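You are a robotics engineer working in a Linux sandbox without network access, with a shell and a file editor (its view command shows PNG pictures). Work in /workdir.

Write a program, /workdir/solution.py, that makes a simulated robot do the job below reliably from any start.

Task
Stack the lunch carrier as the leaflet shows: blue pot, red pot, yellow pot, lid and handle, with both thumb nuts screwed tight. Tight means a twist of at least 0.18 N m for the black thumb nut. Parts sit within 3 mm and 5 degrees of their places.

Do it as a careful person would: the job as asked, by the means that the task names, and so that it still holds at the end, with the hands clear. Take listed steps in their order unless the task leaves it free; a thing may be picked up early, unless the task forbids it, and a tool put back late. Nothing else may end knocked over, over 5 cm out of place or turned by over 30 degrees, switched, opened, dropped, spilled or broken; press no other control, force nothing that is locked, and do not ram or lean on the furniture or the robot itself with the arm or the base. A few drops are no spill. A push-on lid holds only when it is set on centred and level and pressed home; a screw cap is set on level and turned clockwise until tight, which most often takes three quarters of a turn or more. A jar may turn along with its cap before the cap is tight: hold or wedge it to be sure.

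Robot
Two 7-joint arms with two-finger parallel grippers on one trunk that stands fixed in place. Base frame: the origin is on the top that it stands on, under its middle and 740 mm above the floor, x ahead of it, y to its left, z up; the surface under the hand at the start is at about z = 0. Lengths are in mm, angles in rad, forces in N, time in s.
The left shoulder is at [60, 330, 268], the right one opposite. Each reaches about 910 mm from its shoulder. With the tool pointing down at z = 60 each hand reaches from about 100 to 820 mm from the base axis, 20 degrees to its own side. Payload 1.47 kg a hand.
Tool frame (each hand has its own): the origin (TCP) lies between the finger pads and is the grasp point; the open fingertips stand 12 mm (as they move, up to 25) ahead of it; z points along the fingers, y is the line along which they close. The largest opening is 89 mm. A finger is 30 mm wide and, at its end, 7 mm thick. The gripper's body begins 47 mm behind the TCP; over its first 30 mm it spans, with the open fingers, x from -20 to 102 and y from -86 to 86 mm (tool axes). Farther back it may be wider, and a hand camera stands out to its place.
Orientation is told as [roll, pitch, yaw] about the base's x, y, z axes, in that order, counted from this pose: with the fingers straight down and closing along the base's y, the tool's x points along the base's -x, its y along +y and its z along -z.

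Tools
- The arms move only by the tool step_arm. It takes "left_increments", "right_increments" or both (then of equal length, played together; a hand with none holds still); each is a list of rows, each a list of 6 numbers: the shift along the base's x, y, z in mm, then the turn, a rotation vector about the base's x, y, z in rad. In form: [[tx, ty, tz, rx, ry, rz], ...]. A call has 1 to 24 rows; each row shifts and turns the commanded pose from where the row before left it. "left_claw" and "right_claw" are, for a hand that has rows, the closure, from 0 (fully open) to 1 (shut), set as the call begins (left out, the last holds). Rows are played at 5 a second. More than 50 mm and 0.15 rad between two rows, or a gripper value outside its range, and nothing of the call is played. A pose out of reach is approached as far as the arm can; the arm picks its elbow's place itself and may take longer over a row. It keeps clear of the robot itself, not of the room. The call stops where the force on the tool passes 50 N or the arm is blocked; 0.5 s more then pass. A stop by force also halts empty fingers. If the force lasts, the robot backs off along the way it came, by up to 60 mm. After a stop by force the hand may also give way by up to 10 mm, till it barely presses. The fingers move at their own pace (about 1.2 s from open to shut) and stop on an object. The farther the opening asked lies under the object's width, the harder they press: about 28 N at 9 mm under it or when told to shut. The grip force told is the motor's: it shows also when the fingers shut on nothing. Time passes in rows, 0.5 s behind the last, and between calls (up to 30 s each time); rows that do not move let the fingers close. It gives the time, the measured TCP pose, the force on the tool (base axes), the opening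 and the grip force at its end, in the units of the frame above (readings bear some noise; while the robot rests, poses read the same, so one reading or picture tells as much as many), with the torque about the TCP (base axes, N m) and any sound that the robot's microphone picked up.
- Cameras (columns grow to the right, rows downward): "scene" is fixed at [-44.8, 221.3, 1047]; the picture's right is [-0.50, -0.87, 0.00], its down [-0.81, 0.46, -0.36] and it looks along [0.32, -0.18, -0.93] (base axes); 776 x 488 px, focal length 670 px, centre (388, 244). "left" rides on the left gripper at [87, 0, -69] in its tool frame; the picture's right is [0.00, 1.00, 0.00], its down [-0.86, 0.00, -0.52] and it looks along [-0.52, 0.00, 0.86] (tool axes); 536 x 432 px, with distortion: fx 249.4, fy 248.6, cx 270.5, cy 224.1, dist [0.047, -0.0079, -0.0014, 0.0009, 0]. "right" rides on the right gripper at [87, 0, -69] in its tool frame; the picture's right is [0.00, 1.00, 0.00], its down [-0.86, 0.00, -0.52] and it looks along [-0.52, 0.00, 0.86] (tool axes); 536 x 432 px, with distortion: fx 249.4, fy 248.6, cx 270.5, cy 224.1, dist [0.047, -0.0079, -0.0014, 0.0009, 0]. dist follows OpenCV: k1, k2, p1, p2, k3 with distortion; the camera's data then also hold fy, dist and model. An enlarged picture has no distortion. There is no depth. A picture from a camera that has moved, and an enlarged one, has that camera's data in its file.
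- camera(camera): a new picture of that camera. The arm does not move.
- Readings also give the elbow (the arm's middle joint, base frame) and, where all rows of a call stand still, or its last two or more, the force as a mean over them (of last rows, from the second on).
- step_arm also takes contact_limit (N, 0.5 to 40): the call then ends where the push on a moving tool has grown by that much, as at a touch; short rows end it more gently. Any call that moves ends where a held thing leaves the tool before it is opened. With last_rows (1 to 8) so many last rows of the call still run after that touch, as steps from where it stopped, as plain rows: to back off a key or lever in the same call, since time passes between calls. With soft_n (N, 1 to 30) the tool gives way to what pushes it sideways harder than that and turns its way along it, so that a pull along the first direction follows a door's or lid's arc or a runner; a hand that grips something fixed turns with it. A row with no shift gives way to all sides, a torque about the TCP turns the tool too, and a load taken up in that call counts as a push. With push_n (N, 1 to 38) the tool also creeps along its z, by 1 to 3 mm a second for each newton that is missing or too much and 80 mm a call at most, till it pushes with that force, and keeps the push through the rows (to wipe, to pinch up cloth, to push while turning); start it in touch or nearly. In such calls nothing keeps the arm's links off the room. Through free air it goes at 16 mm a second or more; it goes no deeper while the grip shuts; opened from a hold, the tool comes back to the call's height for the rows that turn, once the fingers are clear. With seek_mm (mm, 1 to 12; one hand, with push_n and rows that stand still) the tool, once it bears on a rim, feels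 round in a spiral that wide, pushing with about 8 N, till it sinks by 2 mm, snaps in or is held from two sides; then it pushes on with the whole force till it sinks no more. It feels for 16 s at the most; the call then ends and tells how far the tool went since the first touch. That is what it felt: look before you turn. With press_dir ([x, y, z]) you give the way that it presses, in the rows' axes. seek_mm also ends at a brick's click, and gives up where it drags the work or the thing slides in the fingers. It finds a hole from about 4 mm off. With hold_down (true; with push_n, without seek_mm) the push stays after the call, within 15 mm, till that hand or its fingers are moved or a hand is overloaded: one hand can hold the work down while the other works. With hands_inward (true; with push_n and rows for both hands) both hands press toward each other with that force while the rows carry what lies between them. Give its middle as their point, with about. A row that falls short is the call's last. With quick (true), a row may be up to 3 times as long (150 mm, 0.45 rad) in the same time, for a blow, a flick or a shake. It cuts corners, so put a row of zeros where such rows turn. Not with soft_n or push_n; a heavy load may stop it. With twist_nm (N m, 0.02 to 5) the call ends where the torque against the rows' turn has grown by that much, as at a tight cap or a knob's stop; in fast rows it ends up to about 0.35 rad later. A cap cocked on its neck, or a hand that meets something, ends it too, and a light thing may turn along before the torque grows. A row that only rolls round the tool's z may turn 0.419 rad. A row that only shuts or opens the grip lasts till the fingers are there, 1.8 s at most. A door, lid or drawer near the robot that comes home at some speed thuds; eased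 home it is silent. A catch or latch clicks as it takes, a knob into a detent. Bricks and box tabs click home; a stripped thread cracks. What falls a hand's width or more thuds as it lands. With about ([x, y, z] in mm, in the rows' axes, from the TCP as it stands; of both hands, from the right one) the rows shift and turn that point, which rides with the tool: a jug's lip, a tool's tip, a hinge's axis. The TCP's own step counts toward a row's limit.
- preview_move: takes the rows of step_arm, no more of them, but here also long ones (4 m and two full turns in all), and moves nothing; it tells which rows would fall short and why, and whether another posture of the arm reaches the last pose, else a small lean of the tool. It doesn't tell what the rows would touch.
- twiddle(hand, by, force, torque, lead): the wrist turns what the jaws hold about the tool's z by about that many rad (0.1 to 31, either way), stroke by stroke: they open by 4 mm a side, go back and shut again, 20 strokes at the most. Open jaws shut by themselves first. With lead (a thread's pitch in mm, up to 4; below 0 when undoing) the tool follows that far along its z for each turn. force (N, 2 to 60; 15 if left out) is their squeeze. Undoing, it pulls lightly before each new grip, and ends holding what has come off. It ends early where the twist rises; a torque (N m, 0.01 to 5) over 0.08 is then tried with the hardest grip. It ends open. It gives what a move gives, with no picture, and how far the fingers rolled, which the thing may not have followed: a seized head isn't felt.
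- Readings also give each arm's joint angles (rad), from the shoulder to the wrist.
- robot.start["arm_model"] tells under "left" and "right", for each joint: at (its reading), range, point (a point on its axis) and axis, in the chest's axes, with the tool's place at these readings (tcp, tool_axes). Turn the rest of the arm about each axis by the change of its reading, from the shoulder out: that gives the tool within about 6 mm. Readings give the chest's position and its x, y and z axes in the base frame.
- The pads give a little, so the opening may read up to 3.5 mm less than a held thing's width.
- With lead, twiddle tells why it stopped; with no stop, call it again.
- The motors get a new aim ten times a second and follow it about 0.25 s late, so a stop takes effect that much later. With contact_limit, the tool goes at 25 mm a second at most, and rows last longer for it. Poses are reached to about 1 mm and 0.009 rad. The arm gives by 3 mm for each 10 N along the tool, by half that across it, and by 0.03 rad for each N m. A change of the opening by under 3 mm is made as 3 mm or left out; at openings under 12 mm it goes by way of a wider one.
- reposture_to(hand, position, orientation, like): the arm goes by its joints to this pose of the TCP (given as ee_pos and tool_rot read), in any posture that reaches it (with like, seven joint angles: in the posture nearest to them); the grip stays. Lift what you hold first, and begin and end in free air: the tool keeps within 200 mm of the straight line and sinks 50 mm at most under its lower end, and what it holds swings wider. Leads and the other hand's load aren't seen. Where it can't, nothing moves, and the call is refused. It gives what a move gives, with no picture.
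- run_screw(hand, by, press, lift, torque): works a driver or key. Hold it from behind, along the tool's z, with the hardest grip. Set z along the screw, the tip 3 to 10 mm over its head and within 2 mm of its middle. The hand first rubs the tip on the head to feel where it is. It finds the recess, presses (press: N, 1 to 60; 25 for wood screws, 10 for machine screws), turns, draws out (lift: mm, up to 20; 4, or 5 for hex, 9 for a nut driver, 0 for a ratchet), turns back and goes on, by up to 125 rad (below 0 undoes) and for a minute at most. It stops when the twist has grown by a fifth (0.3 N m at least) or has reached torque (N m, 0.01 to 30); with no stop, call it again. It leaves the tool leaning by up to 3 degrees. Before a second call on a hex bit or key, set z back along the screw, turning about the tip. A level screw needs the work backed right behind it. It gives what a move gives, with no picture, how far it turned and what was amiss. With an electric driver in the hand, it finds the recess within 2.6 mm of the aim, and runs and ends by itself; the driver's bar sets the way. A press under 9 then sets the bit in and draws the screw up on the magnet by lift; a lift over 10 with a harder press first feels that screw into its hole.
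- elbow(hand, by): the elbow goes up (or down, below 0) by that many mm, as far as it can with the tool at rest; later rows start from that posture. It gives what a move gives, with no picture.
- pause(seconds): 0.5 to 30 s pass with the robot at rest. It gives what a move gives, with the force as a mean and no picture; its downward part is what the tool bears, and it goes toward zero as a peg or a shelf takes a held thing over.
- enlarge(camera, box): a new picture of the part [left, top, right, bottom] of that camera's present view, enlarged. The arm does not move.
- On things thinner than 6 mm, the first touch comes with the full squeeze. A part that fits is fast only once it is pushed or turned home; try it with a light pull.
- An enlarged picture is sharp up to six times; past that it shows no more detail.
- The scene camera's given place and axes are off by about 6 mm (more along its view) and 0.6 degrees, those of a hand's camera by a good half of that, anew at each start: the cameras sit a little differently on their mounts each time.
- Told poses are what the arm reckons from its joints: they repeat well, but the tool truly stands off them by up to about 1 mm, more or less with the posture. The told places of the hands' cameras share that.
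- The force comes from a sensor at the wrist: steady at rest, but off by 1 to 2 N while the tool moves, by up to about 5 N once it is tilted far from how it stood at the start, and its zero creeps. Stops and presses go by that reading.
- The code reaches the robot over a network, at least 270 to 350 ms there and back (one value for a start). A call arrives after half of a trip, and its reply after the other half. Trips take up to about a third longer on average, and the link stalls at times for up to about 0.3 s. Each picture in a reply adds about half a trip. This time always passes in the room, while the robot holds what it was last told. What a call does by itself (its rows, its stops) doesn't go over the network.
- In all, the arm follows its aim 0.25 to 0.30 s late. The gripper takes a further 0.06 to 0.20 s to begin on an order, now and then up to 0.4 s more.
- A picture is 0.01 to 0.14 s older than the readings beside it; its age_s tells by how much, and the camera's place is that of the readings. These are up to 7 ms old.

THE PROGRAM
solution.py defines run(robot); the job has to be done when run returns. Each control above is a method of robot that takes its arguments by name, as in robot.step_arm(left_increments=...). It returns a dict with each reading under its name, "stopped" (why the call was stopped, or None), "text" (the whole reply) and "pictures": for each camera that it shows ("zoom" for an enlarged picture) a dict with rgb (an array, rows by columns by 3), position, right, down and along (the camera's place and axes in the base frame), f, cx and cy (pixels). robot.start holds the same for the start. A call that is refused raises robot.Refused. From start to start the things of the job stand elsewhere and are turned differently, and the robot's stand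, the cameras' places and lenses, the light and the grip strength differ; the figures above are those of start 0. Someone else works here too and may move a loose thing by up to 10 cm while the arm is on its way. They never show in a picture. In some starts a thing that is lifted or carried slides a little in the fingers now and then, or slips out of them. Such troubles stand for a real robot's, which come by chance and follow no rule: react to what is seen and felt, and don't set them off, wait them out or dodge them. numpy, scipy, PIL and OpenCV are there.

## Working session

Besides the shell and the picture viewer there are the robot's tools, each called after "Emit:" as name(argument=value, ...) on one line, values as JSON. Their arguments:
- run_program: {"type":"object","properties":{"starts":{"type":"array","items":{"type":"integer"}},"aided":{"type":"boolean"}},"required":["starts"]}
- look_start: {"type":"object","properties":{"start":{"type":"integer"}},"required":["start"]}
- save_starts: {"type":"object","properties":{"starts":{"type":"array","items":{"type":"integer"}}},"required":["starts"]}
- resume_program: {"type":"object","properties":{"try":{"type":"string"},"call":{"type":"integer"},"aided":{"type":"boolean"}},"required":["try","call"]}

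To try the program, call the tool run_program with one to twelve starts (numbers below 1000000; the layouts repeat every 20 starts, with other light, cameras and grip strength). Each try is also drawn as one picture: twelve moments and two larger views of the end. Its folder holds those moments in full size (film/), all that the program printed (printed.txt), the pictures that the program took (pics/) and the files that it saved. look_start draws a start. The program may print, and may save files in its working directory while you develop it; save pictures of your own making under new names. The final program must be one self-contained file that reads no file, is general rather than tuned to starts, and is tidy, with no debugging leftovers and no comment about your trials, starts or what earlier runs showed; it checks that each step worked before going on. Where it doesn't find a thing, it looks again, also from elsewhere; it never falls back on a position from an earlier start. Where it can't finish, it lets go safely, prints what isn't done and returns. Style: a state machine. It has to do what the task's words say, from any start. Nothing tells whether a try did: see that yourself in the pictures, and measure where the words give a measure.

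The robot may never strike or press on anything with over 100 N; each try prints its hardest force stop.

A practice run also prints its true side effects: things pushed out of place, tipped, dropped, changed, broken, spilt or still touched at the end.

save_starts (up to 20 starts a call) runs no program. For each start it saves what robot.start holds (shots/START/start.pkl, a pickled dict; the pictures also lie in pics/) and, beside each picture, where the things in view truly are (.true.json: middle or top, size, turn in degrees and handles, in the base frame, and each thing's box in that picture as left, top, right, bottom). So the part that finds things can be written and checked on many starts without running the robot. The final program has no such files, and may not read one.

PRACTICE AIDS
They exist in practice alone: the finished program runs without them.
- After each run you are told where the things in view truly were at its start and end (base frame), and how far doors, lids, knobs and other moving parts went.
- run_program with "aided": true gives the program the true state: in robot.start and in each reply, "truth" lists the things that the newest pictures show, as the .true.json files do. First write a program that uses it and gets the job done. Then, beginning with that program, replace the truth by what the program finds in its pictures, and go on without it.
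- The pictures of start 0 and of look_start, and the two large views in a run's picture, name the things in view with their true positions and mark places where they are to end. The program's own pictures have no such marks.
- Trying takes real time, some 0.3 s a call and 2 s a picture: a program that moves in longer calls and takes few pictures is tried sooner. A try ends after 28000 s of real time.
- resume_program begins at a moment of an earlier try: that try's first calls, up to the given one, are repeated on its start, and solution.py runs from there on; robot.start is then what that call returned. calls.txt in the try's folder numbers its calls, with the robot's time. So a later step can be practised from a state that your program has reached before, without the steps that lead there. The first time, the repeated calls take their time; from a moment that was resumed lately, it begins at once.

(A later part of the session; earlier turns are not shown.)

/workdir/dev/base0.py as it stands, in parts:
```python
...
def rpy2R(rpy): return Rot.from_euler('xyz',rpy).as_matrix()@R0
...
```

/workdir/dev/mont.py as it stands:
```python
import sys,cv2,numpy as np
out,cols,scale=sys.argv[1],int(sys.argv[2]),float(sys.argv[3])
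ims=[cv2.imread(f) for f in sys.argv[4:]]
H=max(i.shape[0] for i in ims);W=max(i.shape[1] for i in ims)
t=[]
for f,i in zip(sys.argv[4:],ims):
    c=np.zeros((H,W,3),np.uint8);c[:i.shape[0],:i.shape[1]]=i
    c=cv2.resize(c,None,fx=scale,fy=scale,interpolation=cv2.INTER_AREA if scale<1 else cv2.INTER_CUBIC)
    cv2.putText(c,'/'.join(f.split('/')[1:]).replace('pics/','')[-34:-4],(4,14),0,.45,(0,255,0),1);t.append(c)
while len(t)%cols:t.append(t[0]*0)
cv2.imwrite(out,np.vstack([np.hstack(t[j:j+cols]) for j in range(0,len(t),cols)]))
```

```bash
cd /workdir
cat > dev/geo.py <<'E'
import numpy as np, cv2, pickle, sys
from scipy.spatial.transform import Rotation as Rot
sys.path.insert(0,'dev')
from base0 import rpy2R
def rv(v): return Rot.from_rotvec(v).as_matrix()
def circ(x,y,z,r,n,near=0,a0=0,a1=2*np.pi):
    a=a0+(np.arange(n)+.5)/n*(a1-a0); N=np.c_[np.cos(a),np.sin(a),0*a]
    return np.array([x,y,z])+r*N, np.c_[-N[:,1],N[:,0],0*a], N*near
def line(p,q,n,N=(0,0,0)):
    p,q=np.array(p,float),np.array(q,float); t=(np.arange(n)+.5)[:,None]/n
    return p+t*(q-p), np.tile((q-p)/np.linalg.norm(q-p),(n,1)), np.tile(np.array(N,float),(n,1))
def sil(x,y,z0,z1,r,n,eye):
    d=eye[:2]-[x,y]; a=np.arctan2(d[1],d[0]); b=np.arccos(min(1,r/np.hypot(*d)))
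    return [line([x+r*np.cos(c),y+r*np.sin(c),z0],[x+r*np.cos(c),y+r*np.sin(c),z1],n) for c in(a+b,a-b)]
def pot(s,eye):
    E=[circ(0,0,44,s['ro'],90),circ(0,0,s['zi'],s['ri'],90),circ(0,0,s['zf'],56,90,1)]+sil(0,0,5,43,56,8,eye)
    for g in(1,-1):
        o=0 if g>0 else np.pi
        E+=[circ(g*s['ex'],0,s['ez'],s['er'],24,0,o-2.2,o+2.2),circ(g*s['ex'],0,s['ez'],s['eh'],16),circ(g*s['ex'],0,s['eb'],s['er'],24,1,o-2.2,o+2.2)]
        E+=[line([g*57,k*s['nw'],s['ez']],[g*65,k*s['nw'],s['ez']],4) for k in(1,-1)]
    return E,[(0,0,55,4,43),(74,0,10.3,33,39),(-74,0,10.3,33,39)]
POT=dict(ro=56,ri=52,zi=44,zf=4,ex=74,ez=41,er=11,eh=4.2,eb=33,nw=7)
def frame(s,eye):
    E=[circ(0,0,s['h'],s['r'],50,0,o+.22,o+np.pi-.22) for o in(0,np.pi)]
    for g in(1,-1):
        E+=[line([g*60,k*s['tw'],s['h']],[g*83,k*s['tw'],s['h']],8) for k in(1,-1)]+[line([g*s['tx'],-10,s['h']],[g*s['tx'],10,s['h']],8)]
        E+=sil(g*s['x'],0,20,152,s['rr'],30,eye)+sil(g*s['x2'],0,158,174,s['rt'],8,eye)+[circ(g*s['x2'],0,s['top'],s['rtop'],10)]
    return E,[(74,0,2.7,0,175),(-74,0,2.7,0,175)]
FRAME=dict(h=4,r=60,tw=11,tx=84,x=74,x2=74,rr=3,rt=3,top=176.5,rtop=2)
def handle(s,eye):
    E=[]
    for g in(1,-1):
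        o=0 if g>0 else np.pi
        E+=[circ(g*s['ex'],0,s['ez'],s['er'],24,0,o-2.1,o+2.1),circ(g*s['ex'],0,s['ez'],s['eh'],16),circ(g*s['ex'],0,s['eb'],s['er'],24,1,o-2.1,o+2.1)]
        E+=sil(g*s['ex'],0,1,28,s['sr'],8,eye)+[circ(g*s['ex'],0,s['sz'],s['sr'],16,1)]
        E+=[line([-64,g*s['bw'],s['bz']],[64,g*s['bw'],s['bz']],40),line([-64,g*s['bw'],s['bb']],[64,g*s['bw'],s['bb']],40,(0,g,0))]
        E+=[line([g*s[k],-7,s['pz']],[g*s[k],7,s['pz']],6) for k in('p0','p1')]
        E+=[line([g*s['p1'],k*s['pw'],40],[g*s['p1'],k*s['pw'],70],8,(g,k,0)) for k in(1,-1)]
    return E,[(74,0,11,30,35),(-74,0,11,30,35)]+[(x,0,8.5,55,71) for x in range(-28,29,7)]+[(x,0,9,30,35) for x in range(-63,64,7)]
HANDLE=dict(ex=74,ez=36,er=11.5,eh=4.2,eb=30,sr=8,sz=0,bw=10,bz=36,bb=31,p0=32,p1=35,pz=72,pw=8)
def lid(s,eye):
    return [circ(0,0,s['z'],s['r'],120),circ(0,0,s['kz'],s['kt'],40),circ(0,0,s['kb'],s['kr'],40,1)]+sil(0,0,17,29,s['kr'],5,eye),[(0,0,12.5,10,31)]
LID=dict(z=9,r=56,kz=32,kt=12,kb=15,kr=13)
def nut(s,eye):
    return [circ(0,0,s['z'],s['r'],60),circ(0,0,s['z'],s['h'],20),circ(0,0,s['b'],s['r'],60,1)],[]
NUT=dict(z=15,r=13.5,h=3.2,b=0)
def hidden(P,eye,solids):
    out=np.zeros(len(P),bool); D=eye-P
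    for x,y,r,z0,z1 in solids:
        t0=np.clip((z0-P[:,2])/D[:,2],0,1);t1=np.clip((z1-P[:,2])/D[:,2],0,1)
        t=np.clip(-((P[:,:2]-[x,y])*D[:,:2]).sum(1)/(D[:,:2]**2).sum(1),t0,t1)
        out|=(t1>t0)&(np.hypot(*(P[:,:2]+t[:,None]*D[:,:2]-[x,y]).T)<r)
    return out
def build(m,s,eye):
    E,S=m(s,eye); P,T,N=[np.vstack(x) for x in zip(*E)]
    D=eye-P; D/=np.linalg.norm(D,axis=1)[:,None]
    vis=(~N.any(1)|((N*D).sum(1)>.15))&~hidden(P,eye,S)
    return P,T,vis
def fit(views,m,s,t,yaw,free=True,useTCP=False,jit=(.3,.001),mount0=None,out=None,fixed=()):
    s=dict(s); keys=[k for k in s if k not in fixed] if free else []
    R=rv([0,0,yaw]); t=np.array(t,float); mount=np.zeros(6) if mount0 is None else mount0.copy(); J6=np.zeros((len(views),6)); s0=dict(s); t0=t.copy()
    imgs=[cv2.GaussianBlur(v['pic']['rgb'].astype(np.float32),(0,0),1.0) for v in views]
    for it,reach in enumerate([5,5,4,3,3,2,2,1.5,1.2,1,.8,.7,.6,.5,.5,.5,.4,.4]):
        n=12+len(keys)+6*len(views); A=np.zeros((n,n)); b=np.zeros(n); st=[]; ov=[]
        for i,v in enumerate(views):
            p=v['pic']; Rc=np.c_[p['right'],p['down'],p['along']]; pc=p['position']
            if useTCP:
                Rt=rpy2R(v['rot']); pc=v['pos']+Rt@[87,0,-69.8]; Rc=Rt@np.array([[0,1,0],[-.8557,0,-.5174],[-.5174,0,.8557]]).T
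            U,_,V=np.linalg.svd(Rc); Rc=U@V
            c=mount+J6[i]; pc=pc+Rc@c[:3]; Rc=Rc@rv(c[3:])
            eye=R.T@(pc-t); P,T,vis=build(m,s,eye); X=P@R.T+t; x=(X-pc)@Rc; z=x[:,2:]
            u=p['f']*x[:,:2]/z+[p['cx'],p['cy']]+OFF; tc=T@R.T@Rc; tu=tc[:,:2]-x[:,:2]/z*tc[:,2:]; tu/=np.linalg.norm(tu,axis=1)[:,None]; nu=np.c_[-tu[:,1],tu[:,0]]
            vis&=(u>4).all(1)&(u<[531,429]).all(1)
            sc=p['f']/z.mean(); sg=max(1.,reach*sc*.5); K=int(3*sg)+2; d=np.arange(-K,K+1)
            pr=sum(cv2.remap(imgs[i],*[(u[:,k:k+1]+d*nu[:,k:k+1]+e*tu[:,k:k+1]).astype(np.float32) for k in(0,1)],cv2.INTER_LINEAR) for e in(-1.5,0,1.5))/3
            g=np.linalg.norm(pr[:,2:]-pr[:,:-2],axis=2); w=g/(pr[:,1:-1].mean(2)+30); w=w/(w+.12); d=d[1:-1]
            pk=np.zeros_like(w); pk[:,1:-1]=w[:,1:-1]*((g[:,1:-1]>=g[:,2:])&(g[:,1:-1]>g[:,:-2]))
            sco=pk*np.exp(-.5*(d/sg)**2); j=np.clip(sco.argmax(1),1,len(d)-2); k=np.arange(len(j))
            r=d[j]+.5*(g[k,j-1]-g[k,j+1])/np.minimum(g[k,j-1]-2*g[k,j]+g[k,j+1],-1e-6); r=np.clip(r,-K,K)
            W=vis*sco[k,j]*pk[k,j]/sg**2
            gc=np.c_[nu,-(nu*x[:,:2]/z).sum(1)]*p['f']/z; G=gc@Rc.T
            J=np.zeros((len(P),n)); J[:,:3]=G; J[:,3:6]=np.cross(X-t,G); J[:,6:9]=-gc; J[:,9:12]=-np.cross(x,gc); o=12+len(keys)+6*i; J[:,o:o+6]=J[:,6:12]
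            for q,key in enumerate(keys):
                J[:,12+q]=(((build(m,{**s,key:s[key]+.01},eye)[0]-P)/.01@R.T)*G).sum(1)
            A+=J.T@(J*W[:,None]); b+=J.T@(W*r); st.append((np.sqrt((W*r*r).sum()/W.sum()),sco[k,j][vis].mean()))
            im=p['rgb'][:,:,::-1].copy()
            for a in u[vis]: im[int(round(a[1])),int(round(a[0]))]=(0,255,0)
            ov.append(im)
        sig=np.r_[20,20,.3,.0005,.0005,.2,[3]*3,[.006]*3,[2 if it>5 else .1]*len(keys),np.tile([jit[0]]*3+[jit[1]]*3,len(views))]
        cur=np.r_[t-t0,Rot.from_matrix(R@rv([0,0,-yaw])).as_rotvec(),mount,[s[k]-s0[k] for k in keys],J6.ravel()]
        dl=np.linalg.solve(A+np.diag(sig**-2),b-cur*sig**-2)
        t+=dl[:3];R=rv(dl[3:6])@R;mount+=dl[6:12]
        for q,key in enumerate(keys): s[key]+=dl[12+q]
        J6+=dl[12+len(keys):].reshape(-1,6)
    print(m.__name__,'t',t.round(2),np.degrees(Rot.from_matrix(R).as_euler('xyz')).round(2),'mount',mount[:3].round(2),(mount[3:]*1000).round(1))
    print('   ',{k:round(float(v),2) for k,v in s.items()}); print('    rms',np.array(st).round(2).T.tolist(),'jit',J6[:,:3].std().round(2),(J6[:,3:].std()*1000).round(2))
    if out: cv2.imwrite(out,np.vstack([np.hstack(ov[:2]),np.hstack(ov[2:4])]))
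    return s,mount
OFF=-0.5
if __name__=='__main__':
    D=pickle.load(open('runs/008_start0/views.pkl','rb'))
    for use in(False,True):
      print('useTCP',use); mo={}
      for name,m,s in(('blue',pot,POT),('frame',frame,FRAME),('red',pot,POT),('handle',handle,HANDLE),('lid',lid,LID),('nut',nut,NUT)):
        V=[d for d in D if name in d['name']]; T=V[0]['truth']
        _,mm=fit(V,m,s,T['centre'][:2]+[T['foot_top_z'][0]],np.radians(T['yaw']),useTCP=use,mount0=mo.get(V[0]['hand']),out=None if use else f'tmp/fit_{name}.png')
        mo.setdefault(V[0]['hand'],mm)
E
python3 dev/geo.py
```

```text
useTCP False
pot t [422.67 482.98   5.23] [-0.000e+00 -2.000e-02 -8.227e+01] mount [-1.87 -2.04  3.86] [0.4 5.8 4. ]
    {'ro': 55.34, 'ri': 52.23, 'zi': 43.89, 'zf': 4.89, 'ex': 73.76, 'ez': 39.43, 'er': 11.04, 'eh': 4.0, 'eb': 32.56, 'nw': 8.08}
    rms [[0.36, 0.37, 0.46, 0.46, 0.4, 0.43, 0.38], [0.6, 0.66, 0.64, 0.58, 0.64, 0.58, 0.61]] jit 0.14 0.35
frame t [3.6360e+02 1.8383e+02 5.0000e-02] [ 4.000e-02 -3.000e-02 -1.411e+02] mount [-1.7  -1.8   0.68] [-0.5  4.9  1.8]
    {'h': 5.21, 'r': 60.5, 'tw': 11.48, 'tx': 84.28, 'x': 74.73, 'x2': 74.25, 'rr': 2.77, 'rt': 2.9, 'top': 177.65, 'rtop': 2.02}
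    rms [[0.54, 0.37, 0.42, 0.25, 0.25, 0.37, 0.49], [0.38, 0.63, 0.56, 0.7, 0.78, 0.63, 0.54]] jit 0.1 0.45
pot t [429.19 -58.56   5.1 ] [ 0.000e+00  1.000e-02 -9.137e+01] mount [ 0.7  -1.85  3.56] [-14.2  -5.8   0.6]
    {'ro': 54.17, 'ri': 52.0, 'zi': 44.0, 'zf': 4.96, 'ex': 74.87, 'ez': 35.95, 'er': 11.05, 'eh': 4.2, 'eb': 35.28, 'nw': 7.6}
    rms [[0.79, 0.7, 0.75, 0.7, 0.52, 0.65, 0.79], [0.42, 0.38, 0.41, 0.36, 0.47, 0.4, 0.37]] jit 0.23 0.41
handle t [ 373.15 -185.16    4.99] [-0.01 -0.01 -1.34] mount [-0.71  3.44  1.28] [ 0.  -0.2  1.6]
    {'ex': 75.05, 'ez': 36.41, 'er': 11.43, 'eh': 4.02, 'eb': 30.47, 'sr': 7.92, 'sz': -0.11, 'bw': 9.66, 'bz': 35.88, 'bb': 30.24, 'p0': 32.31, 'p1': 35.21, 'pz': 71.46, 'pw': 7.59}
    rms [[0.38, 0.5, 0.54, 0.35, 0.5, 0.37, 0.47], [0.64, 0.67, 0.62, 0.76, 0.62, 0.72, 0.62]] jit 0.08 0.26
lid t [281.75 -27.     5.01] [  0.    -0.   -92.29] mount [-0.81  3.07  1.17] [-1.  -0.3  1.6]
    {'z': 8.05, 'r': 56.9, 'kz': 30.89, 'kt': 13.12, 'kb': 17.58, 'kr': 12.94}
    rms [[0.15, 0.08, 0.18, 0.14, 0.17, 0.07, 0.15], [0.84, 0.86, 0.83, 0.87, 0.83, 0.86, 0.82]] jit 0.06 0.14
nut t [ 290.39 -125.25    5.07] [-0. -0. 79.] mount [-0.71  3.16  0.61] [-1.7  0.  -0. ]
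    {'z': 15.6, 'r': 13.56, 'h': 3.34, 'b': 2.49}
    rms [[1.08, 1.19, 0.99, 1.08, 1.13, 1.09, 1.11], [0.5, 0.48, 0.55, 0.53, 0.43, 0.56, 0.49]] jit 0.08 0.15
useTCP True
pot t [421.72 483.06   5.16] [-0.000e+00 -1.000e-02 -8.223e+01] mount [-1.88 -1.64  4.14] [2.  6.  2.8]
    {'ro': 55.34, 'ri': 52.23, 'zi': 43.9, 'zf': 4.92, 'ex': 73.76, 'ez': 39.43, 'er': 11.04, 'eh': 4.0, 'eb': 32.54, 'nw': 8.08}
    rms [[0.35, 0.37, 0.46, 0.48, 0.4, 0.42, 0.37], [0.6, 0.66, 0.64, 0.57, 0.65, 0.57, 0.61]] jit 0.14 0.47
frame t [3.6252e+02 1.8400e+02 9.0000e-02] [ 2.0000e-02 -3.0000e-02 -1.4111e+02] mount [-1.64 -1.67  0.07] [-1.6  4.1  3.9]
    {'h': 6.5, 'r': 60.45, 'tw': 11.49, 'tx': 84.2, 'x': 74.71, 'x2': 74.33, 'rr': 2.78, 'rt': 2.87, 'top': 178.22, 'rtop': 2.01}
    rms [[0.55, 0.36, 0.48, 0.28, 0.29, 0.36, 0.5], [0.37, 0.62, 0.55, 0.69, 0.77, 0.63, 0.55]] jit 0.15 0.59
pot t [428.5  -58.84   5.16] [-0.000e+00  1.000e-02 -9.128e+01] mount [ 1.58 -0.58  2.3 ] [-10.1  -8.8  -2.4]
    {'ro': 54.49, 'ri': 52.0, 'zi': 44.0, 'zf': 4.11, 'ex': 75.39, 'ez': 36.06, 'er': 11.16, 'eh': 4.2, 'eb': 35.52, 'nw': 7.57}
    rms [[0.77, 0.77, 0.73, 0.78, 0.49, 0.72, 0.73], [0.39, 0.35, 0.38, 0.32, 0.48, 0.41, 0.36]] jit 0.26 0.56
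handle t [ 372.32 -185.22    5.12] [ 0.    0.   -1.05] mount [-1.22  3.36  1.26] [-1.4  1.9 -1.3]
    {'ex': 74.99, 'ez': 36.59, 'er': 11.38, 'eh': 4.01, 'eb': 30.11, 'sr': 8.1, 'sz': 0.32, 'bw': 9.5, 'bz': 36.79, 'bb': 35.0, 'p0': 32.31, 'p1': 35.17, 'pz': 71.57, 'pw': 7.68}
    rms [[0.55, 0.47, 0.46, 0.38, 0.55, 0.37, 0.45], [0.57, 0.68, 0.65, 0.76, 0.62, 0.75, 0.64]] jit 0.15 0.66
lid t [281.01 -27.27   5.  ] [-0.000e+00  1.000e-02 -9.513e+01] mount [-0.8   3.02  1.11] [-1.4  1.   1.4]
    {'z': 7.89, 'r': 56.97, 'kz': 30.68, 'kt': 13.15, 'kb': 17.38, 'kr': 12.96}
    rms [[0.15, 0.11, 0.17, 0.15, 0.19, 0.09, 0.19], [0.84, 0.86, 0.83, 0.87, 0.82, 0.86, 0.83]] jit 0.12 0.32
nut t [ 289.82 -125.4     5.04] [-0. -0. 79.] mount [-0.65  3.25  0.45] [-1.8 -0.6  0.2]
    {'z': 14.93, 'r': 13.62, 'h': 3.35, 'b': 1.81}
    rms [[1.05, 1.18, 1.01, 1.07, 1.11, 1.08, 1.09], [0.5, 0.48, 0.55, 0.52, 0.44, 0.57, 0.48]] jit 0.12 0.23
```

```bash
cd /workdir; python3 - <<'E'
import re
s=open('dev/geo.py').read()
s=s.replace("out=None,fixed=()):","out=None,fixed=(),msig=(3,.006)):").replace("[3]*3,[.006]*3","[msig[0]]*3,[msig[1]]*3").replace("as_rotvec(),mount,","as_rotvec(),mount-(0 if mount0 is None else mount0),")
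s=s.replace("ro=56,ri=52,zi=44,zf=4,ex=74,ez=41,er=11,eh=4.2,eb=33,nw=7","ro=55.3,ri=52,zi=44,zf=4.5,ex=74,ez=39.5,er=11,eh=4.0,eb=32.5,nw=8")
s=s[:s.index("if __name__")]
open('dev/geo.py','w').write(s)
E
cat > tmp/g.py <<'E'
import sys; sys.path.insert(0,'dev')
from geo import *
D=pickle.load(open('runs/008_start0/views.pkl','rb'))
def go(name,m,s,**k):
    V=[d for d in D if name in d['name']]; T=V[0]['truth']
    return fit(V,m,s,np.array(T['centre'][:2]+[T['foot_top_z'][0]])+[.8,0,0],np.radians(T['yaw']),out=f'tmp/fit_{name}.png',**k)
_,mr=go('lid',lid,{**LID,'z':8,'kz':31.5,'kt':13},fixed=('r',))
go('red',pot,POT,mount0=mr,msig=(.01,.0001))
go('handle',handle,HANDLE,mount0=mr,msig=(.01,.0001))
go('nut',nut,NUT,mount0=mr,msig=(.01,.0001))
_,ml=go('blue',pot,POT,fixed=('ex',))
go('frame',frame,FRAME,mount0=ml,msig=(.01,.0001))
go('frame',frame,FRAME,mount0=ml,fixed=('r',))
E
python3 tmp/g.py; python3 dev/mont.py tmp/a.png 2 .8 tmp/fit_{red,frame,handle,lid}.png
```

```text
lid t [281.75 -26.99   5.04] [  0.   -0.  -93.7] mount [-0.8   2.61  4.27] [-1.  -0.3  1.6]
    {'z': 8.15, 'r': 56.0, 'kz': 30.63, 'kt': 12.92, 'kb': 17.54, 'kr': 12.74}
    rms [[0.15, 0.09, 0.18, 0.14, 0.17, 0.07, 0.15], [0.84, 0.87, 0.83, 0.87, 0.83, 0.87, 0.83]] jit 0.06 0.14
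pot t [429.06 -58.44   5.43] [ 1.000e-02  1.000e-02 -9.133e+01] mount [-0.8   2.61  4.28] [-1.  -0.3  1.6]
    {'ro': 55.48, 'ri': 52.28, 'zi': 43.97, 'zf': 4.76, 'ex': 73.9, 'ez': 39.55, 'er': 10.96, 'eh': 4.08, 'eb': 32.38, 'nw': 8.01}
    rms [[0.35, 0.39, 0.27, 0.37, 0.42, 0.39, 0.31], [0.68, 0.7, 0.72, 0.68, 0.7, 0.7, 0.67]] jit 0.11 0.18
handle t [ 373.14 -185.15    4.97] [-0.01 -0.   -1.34] mount [-0.8   2.61  4.27] [-1.  -0.3  1.6]
    {'ex': 74.08, 'ez': 36.16, 'er': 11.28, 'eh': 3.96, 'eb': 30.33, 'sr': 7.76, 'sz': 0.02, 'bw': 9.54, 'bz': 35.65, 'bb': 30.1, 'p0': 32.0, 'p1': 34.59, 'pz': 71.28, 'pw': 7.69}
    rms [[0.37, 0.47, 0.52, 0.34, 0.47, 0.34, 0.34], [0.64, 0.69, 0.65, 0.77, 0.63, 0.74, 0.68]] jit 0.09 0.26
nut t [ 290.38 -125.22    5.06] [-0. -0. 79.] mount [-0.8   2.61  4.27] [-1.  -0.3  1.6]
    {'z': 15.21, 'r': 13.31, 'h': 3.28, 'b': 2.35}
    rms [[1.08, 1.2, 0.99, 1.09, 1.15, 1.11, 1.11], [0.51, 0.48, 0.56, 0.54, 0.44, 0.57, 0.48]] jit 0.09 0.2
pot t [422.67 482.97   5.23] [-0.000e+00 -2.000e-02 -8.228e+01] mount [-1.88 -2.16  3.38] [-0.4  5.8  4.1]
    {'ro': 55.48, 'ri': 52.36, 'zi': 43.9, 'zf': 4.3, 'ex': 74.0, 'ez': 39.38, 'er': 11.06, 'eh': 4.0, 'eb': 32.5, 'nw': 8.11}
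    rms [[0.37, 0.38, 0.47, 0.46, 0.42, 0.41, 0.38], [0.6, 0.65, 0.63, 0.59, 0.64, 0.57, 0.61]] jit 0.13 0.35
frame t [3.6356e+02 1.8384e+02 4.0000e-02] [ 5.0000e-02 -4.0000e-02 -1.4121e+02] mount [-1.88 -2.16  3.38] [-0.4  5.8  4. ]
    {'h': 5.69, 'r': 60.04, 'tw': 11.39, 'tx': 83.65, 'x': 73.99, 'x2': 73.8, 'rr': 2.83, 'rt': 2.89, 'top': 176.73, 'rtop': 2.0}
    rms [[0.55, 0.32, 0.42, 0.26, 0.25, 0.39, 0.48], [0.39, 0.62, 0.55, 0.69, 0.74, 0.61, 0.56]] jit 0.1 0.49
frame t [3.6358e+02 1.8384e+02 5.0000e-02] [ 4.0000e-02 -3.0000e-02 -1.4118e+02] mount [-1.64 -2.31  3.5 ] [-0.8  4.6  3.3]
    {'h': 5.87, 'r': 60.0, 'tw': 11.38, 'tx': 83.59, 'x': 73.97, 'x2': 73.8, 'rr': 2.83, 'rt': 2.89, 'top': 176.69, 'rtop': 2.01}
    rms [[0.55, 0.36, 0.4, 0.26, 0.24, 0.37, 0.48], [0.39, 0.62, 0.56, 0.69, 0.75, 0.62, 0.56]] jit 0.09 0.44
```

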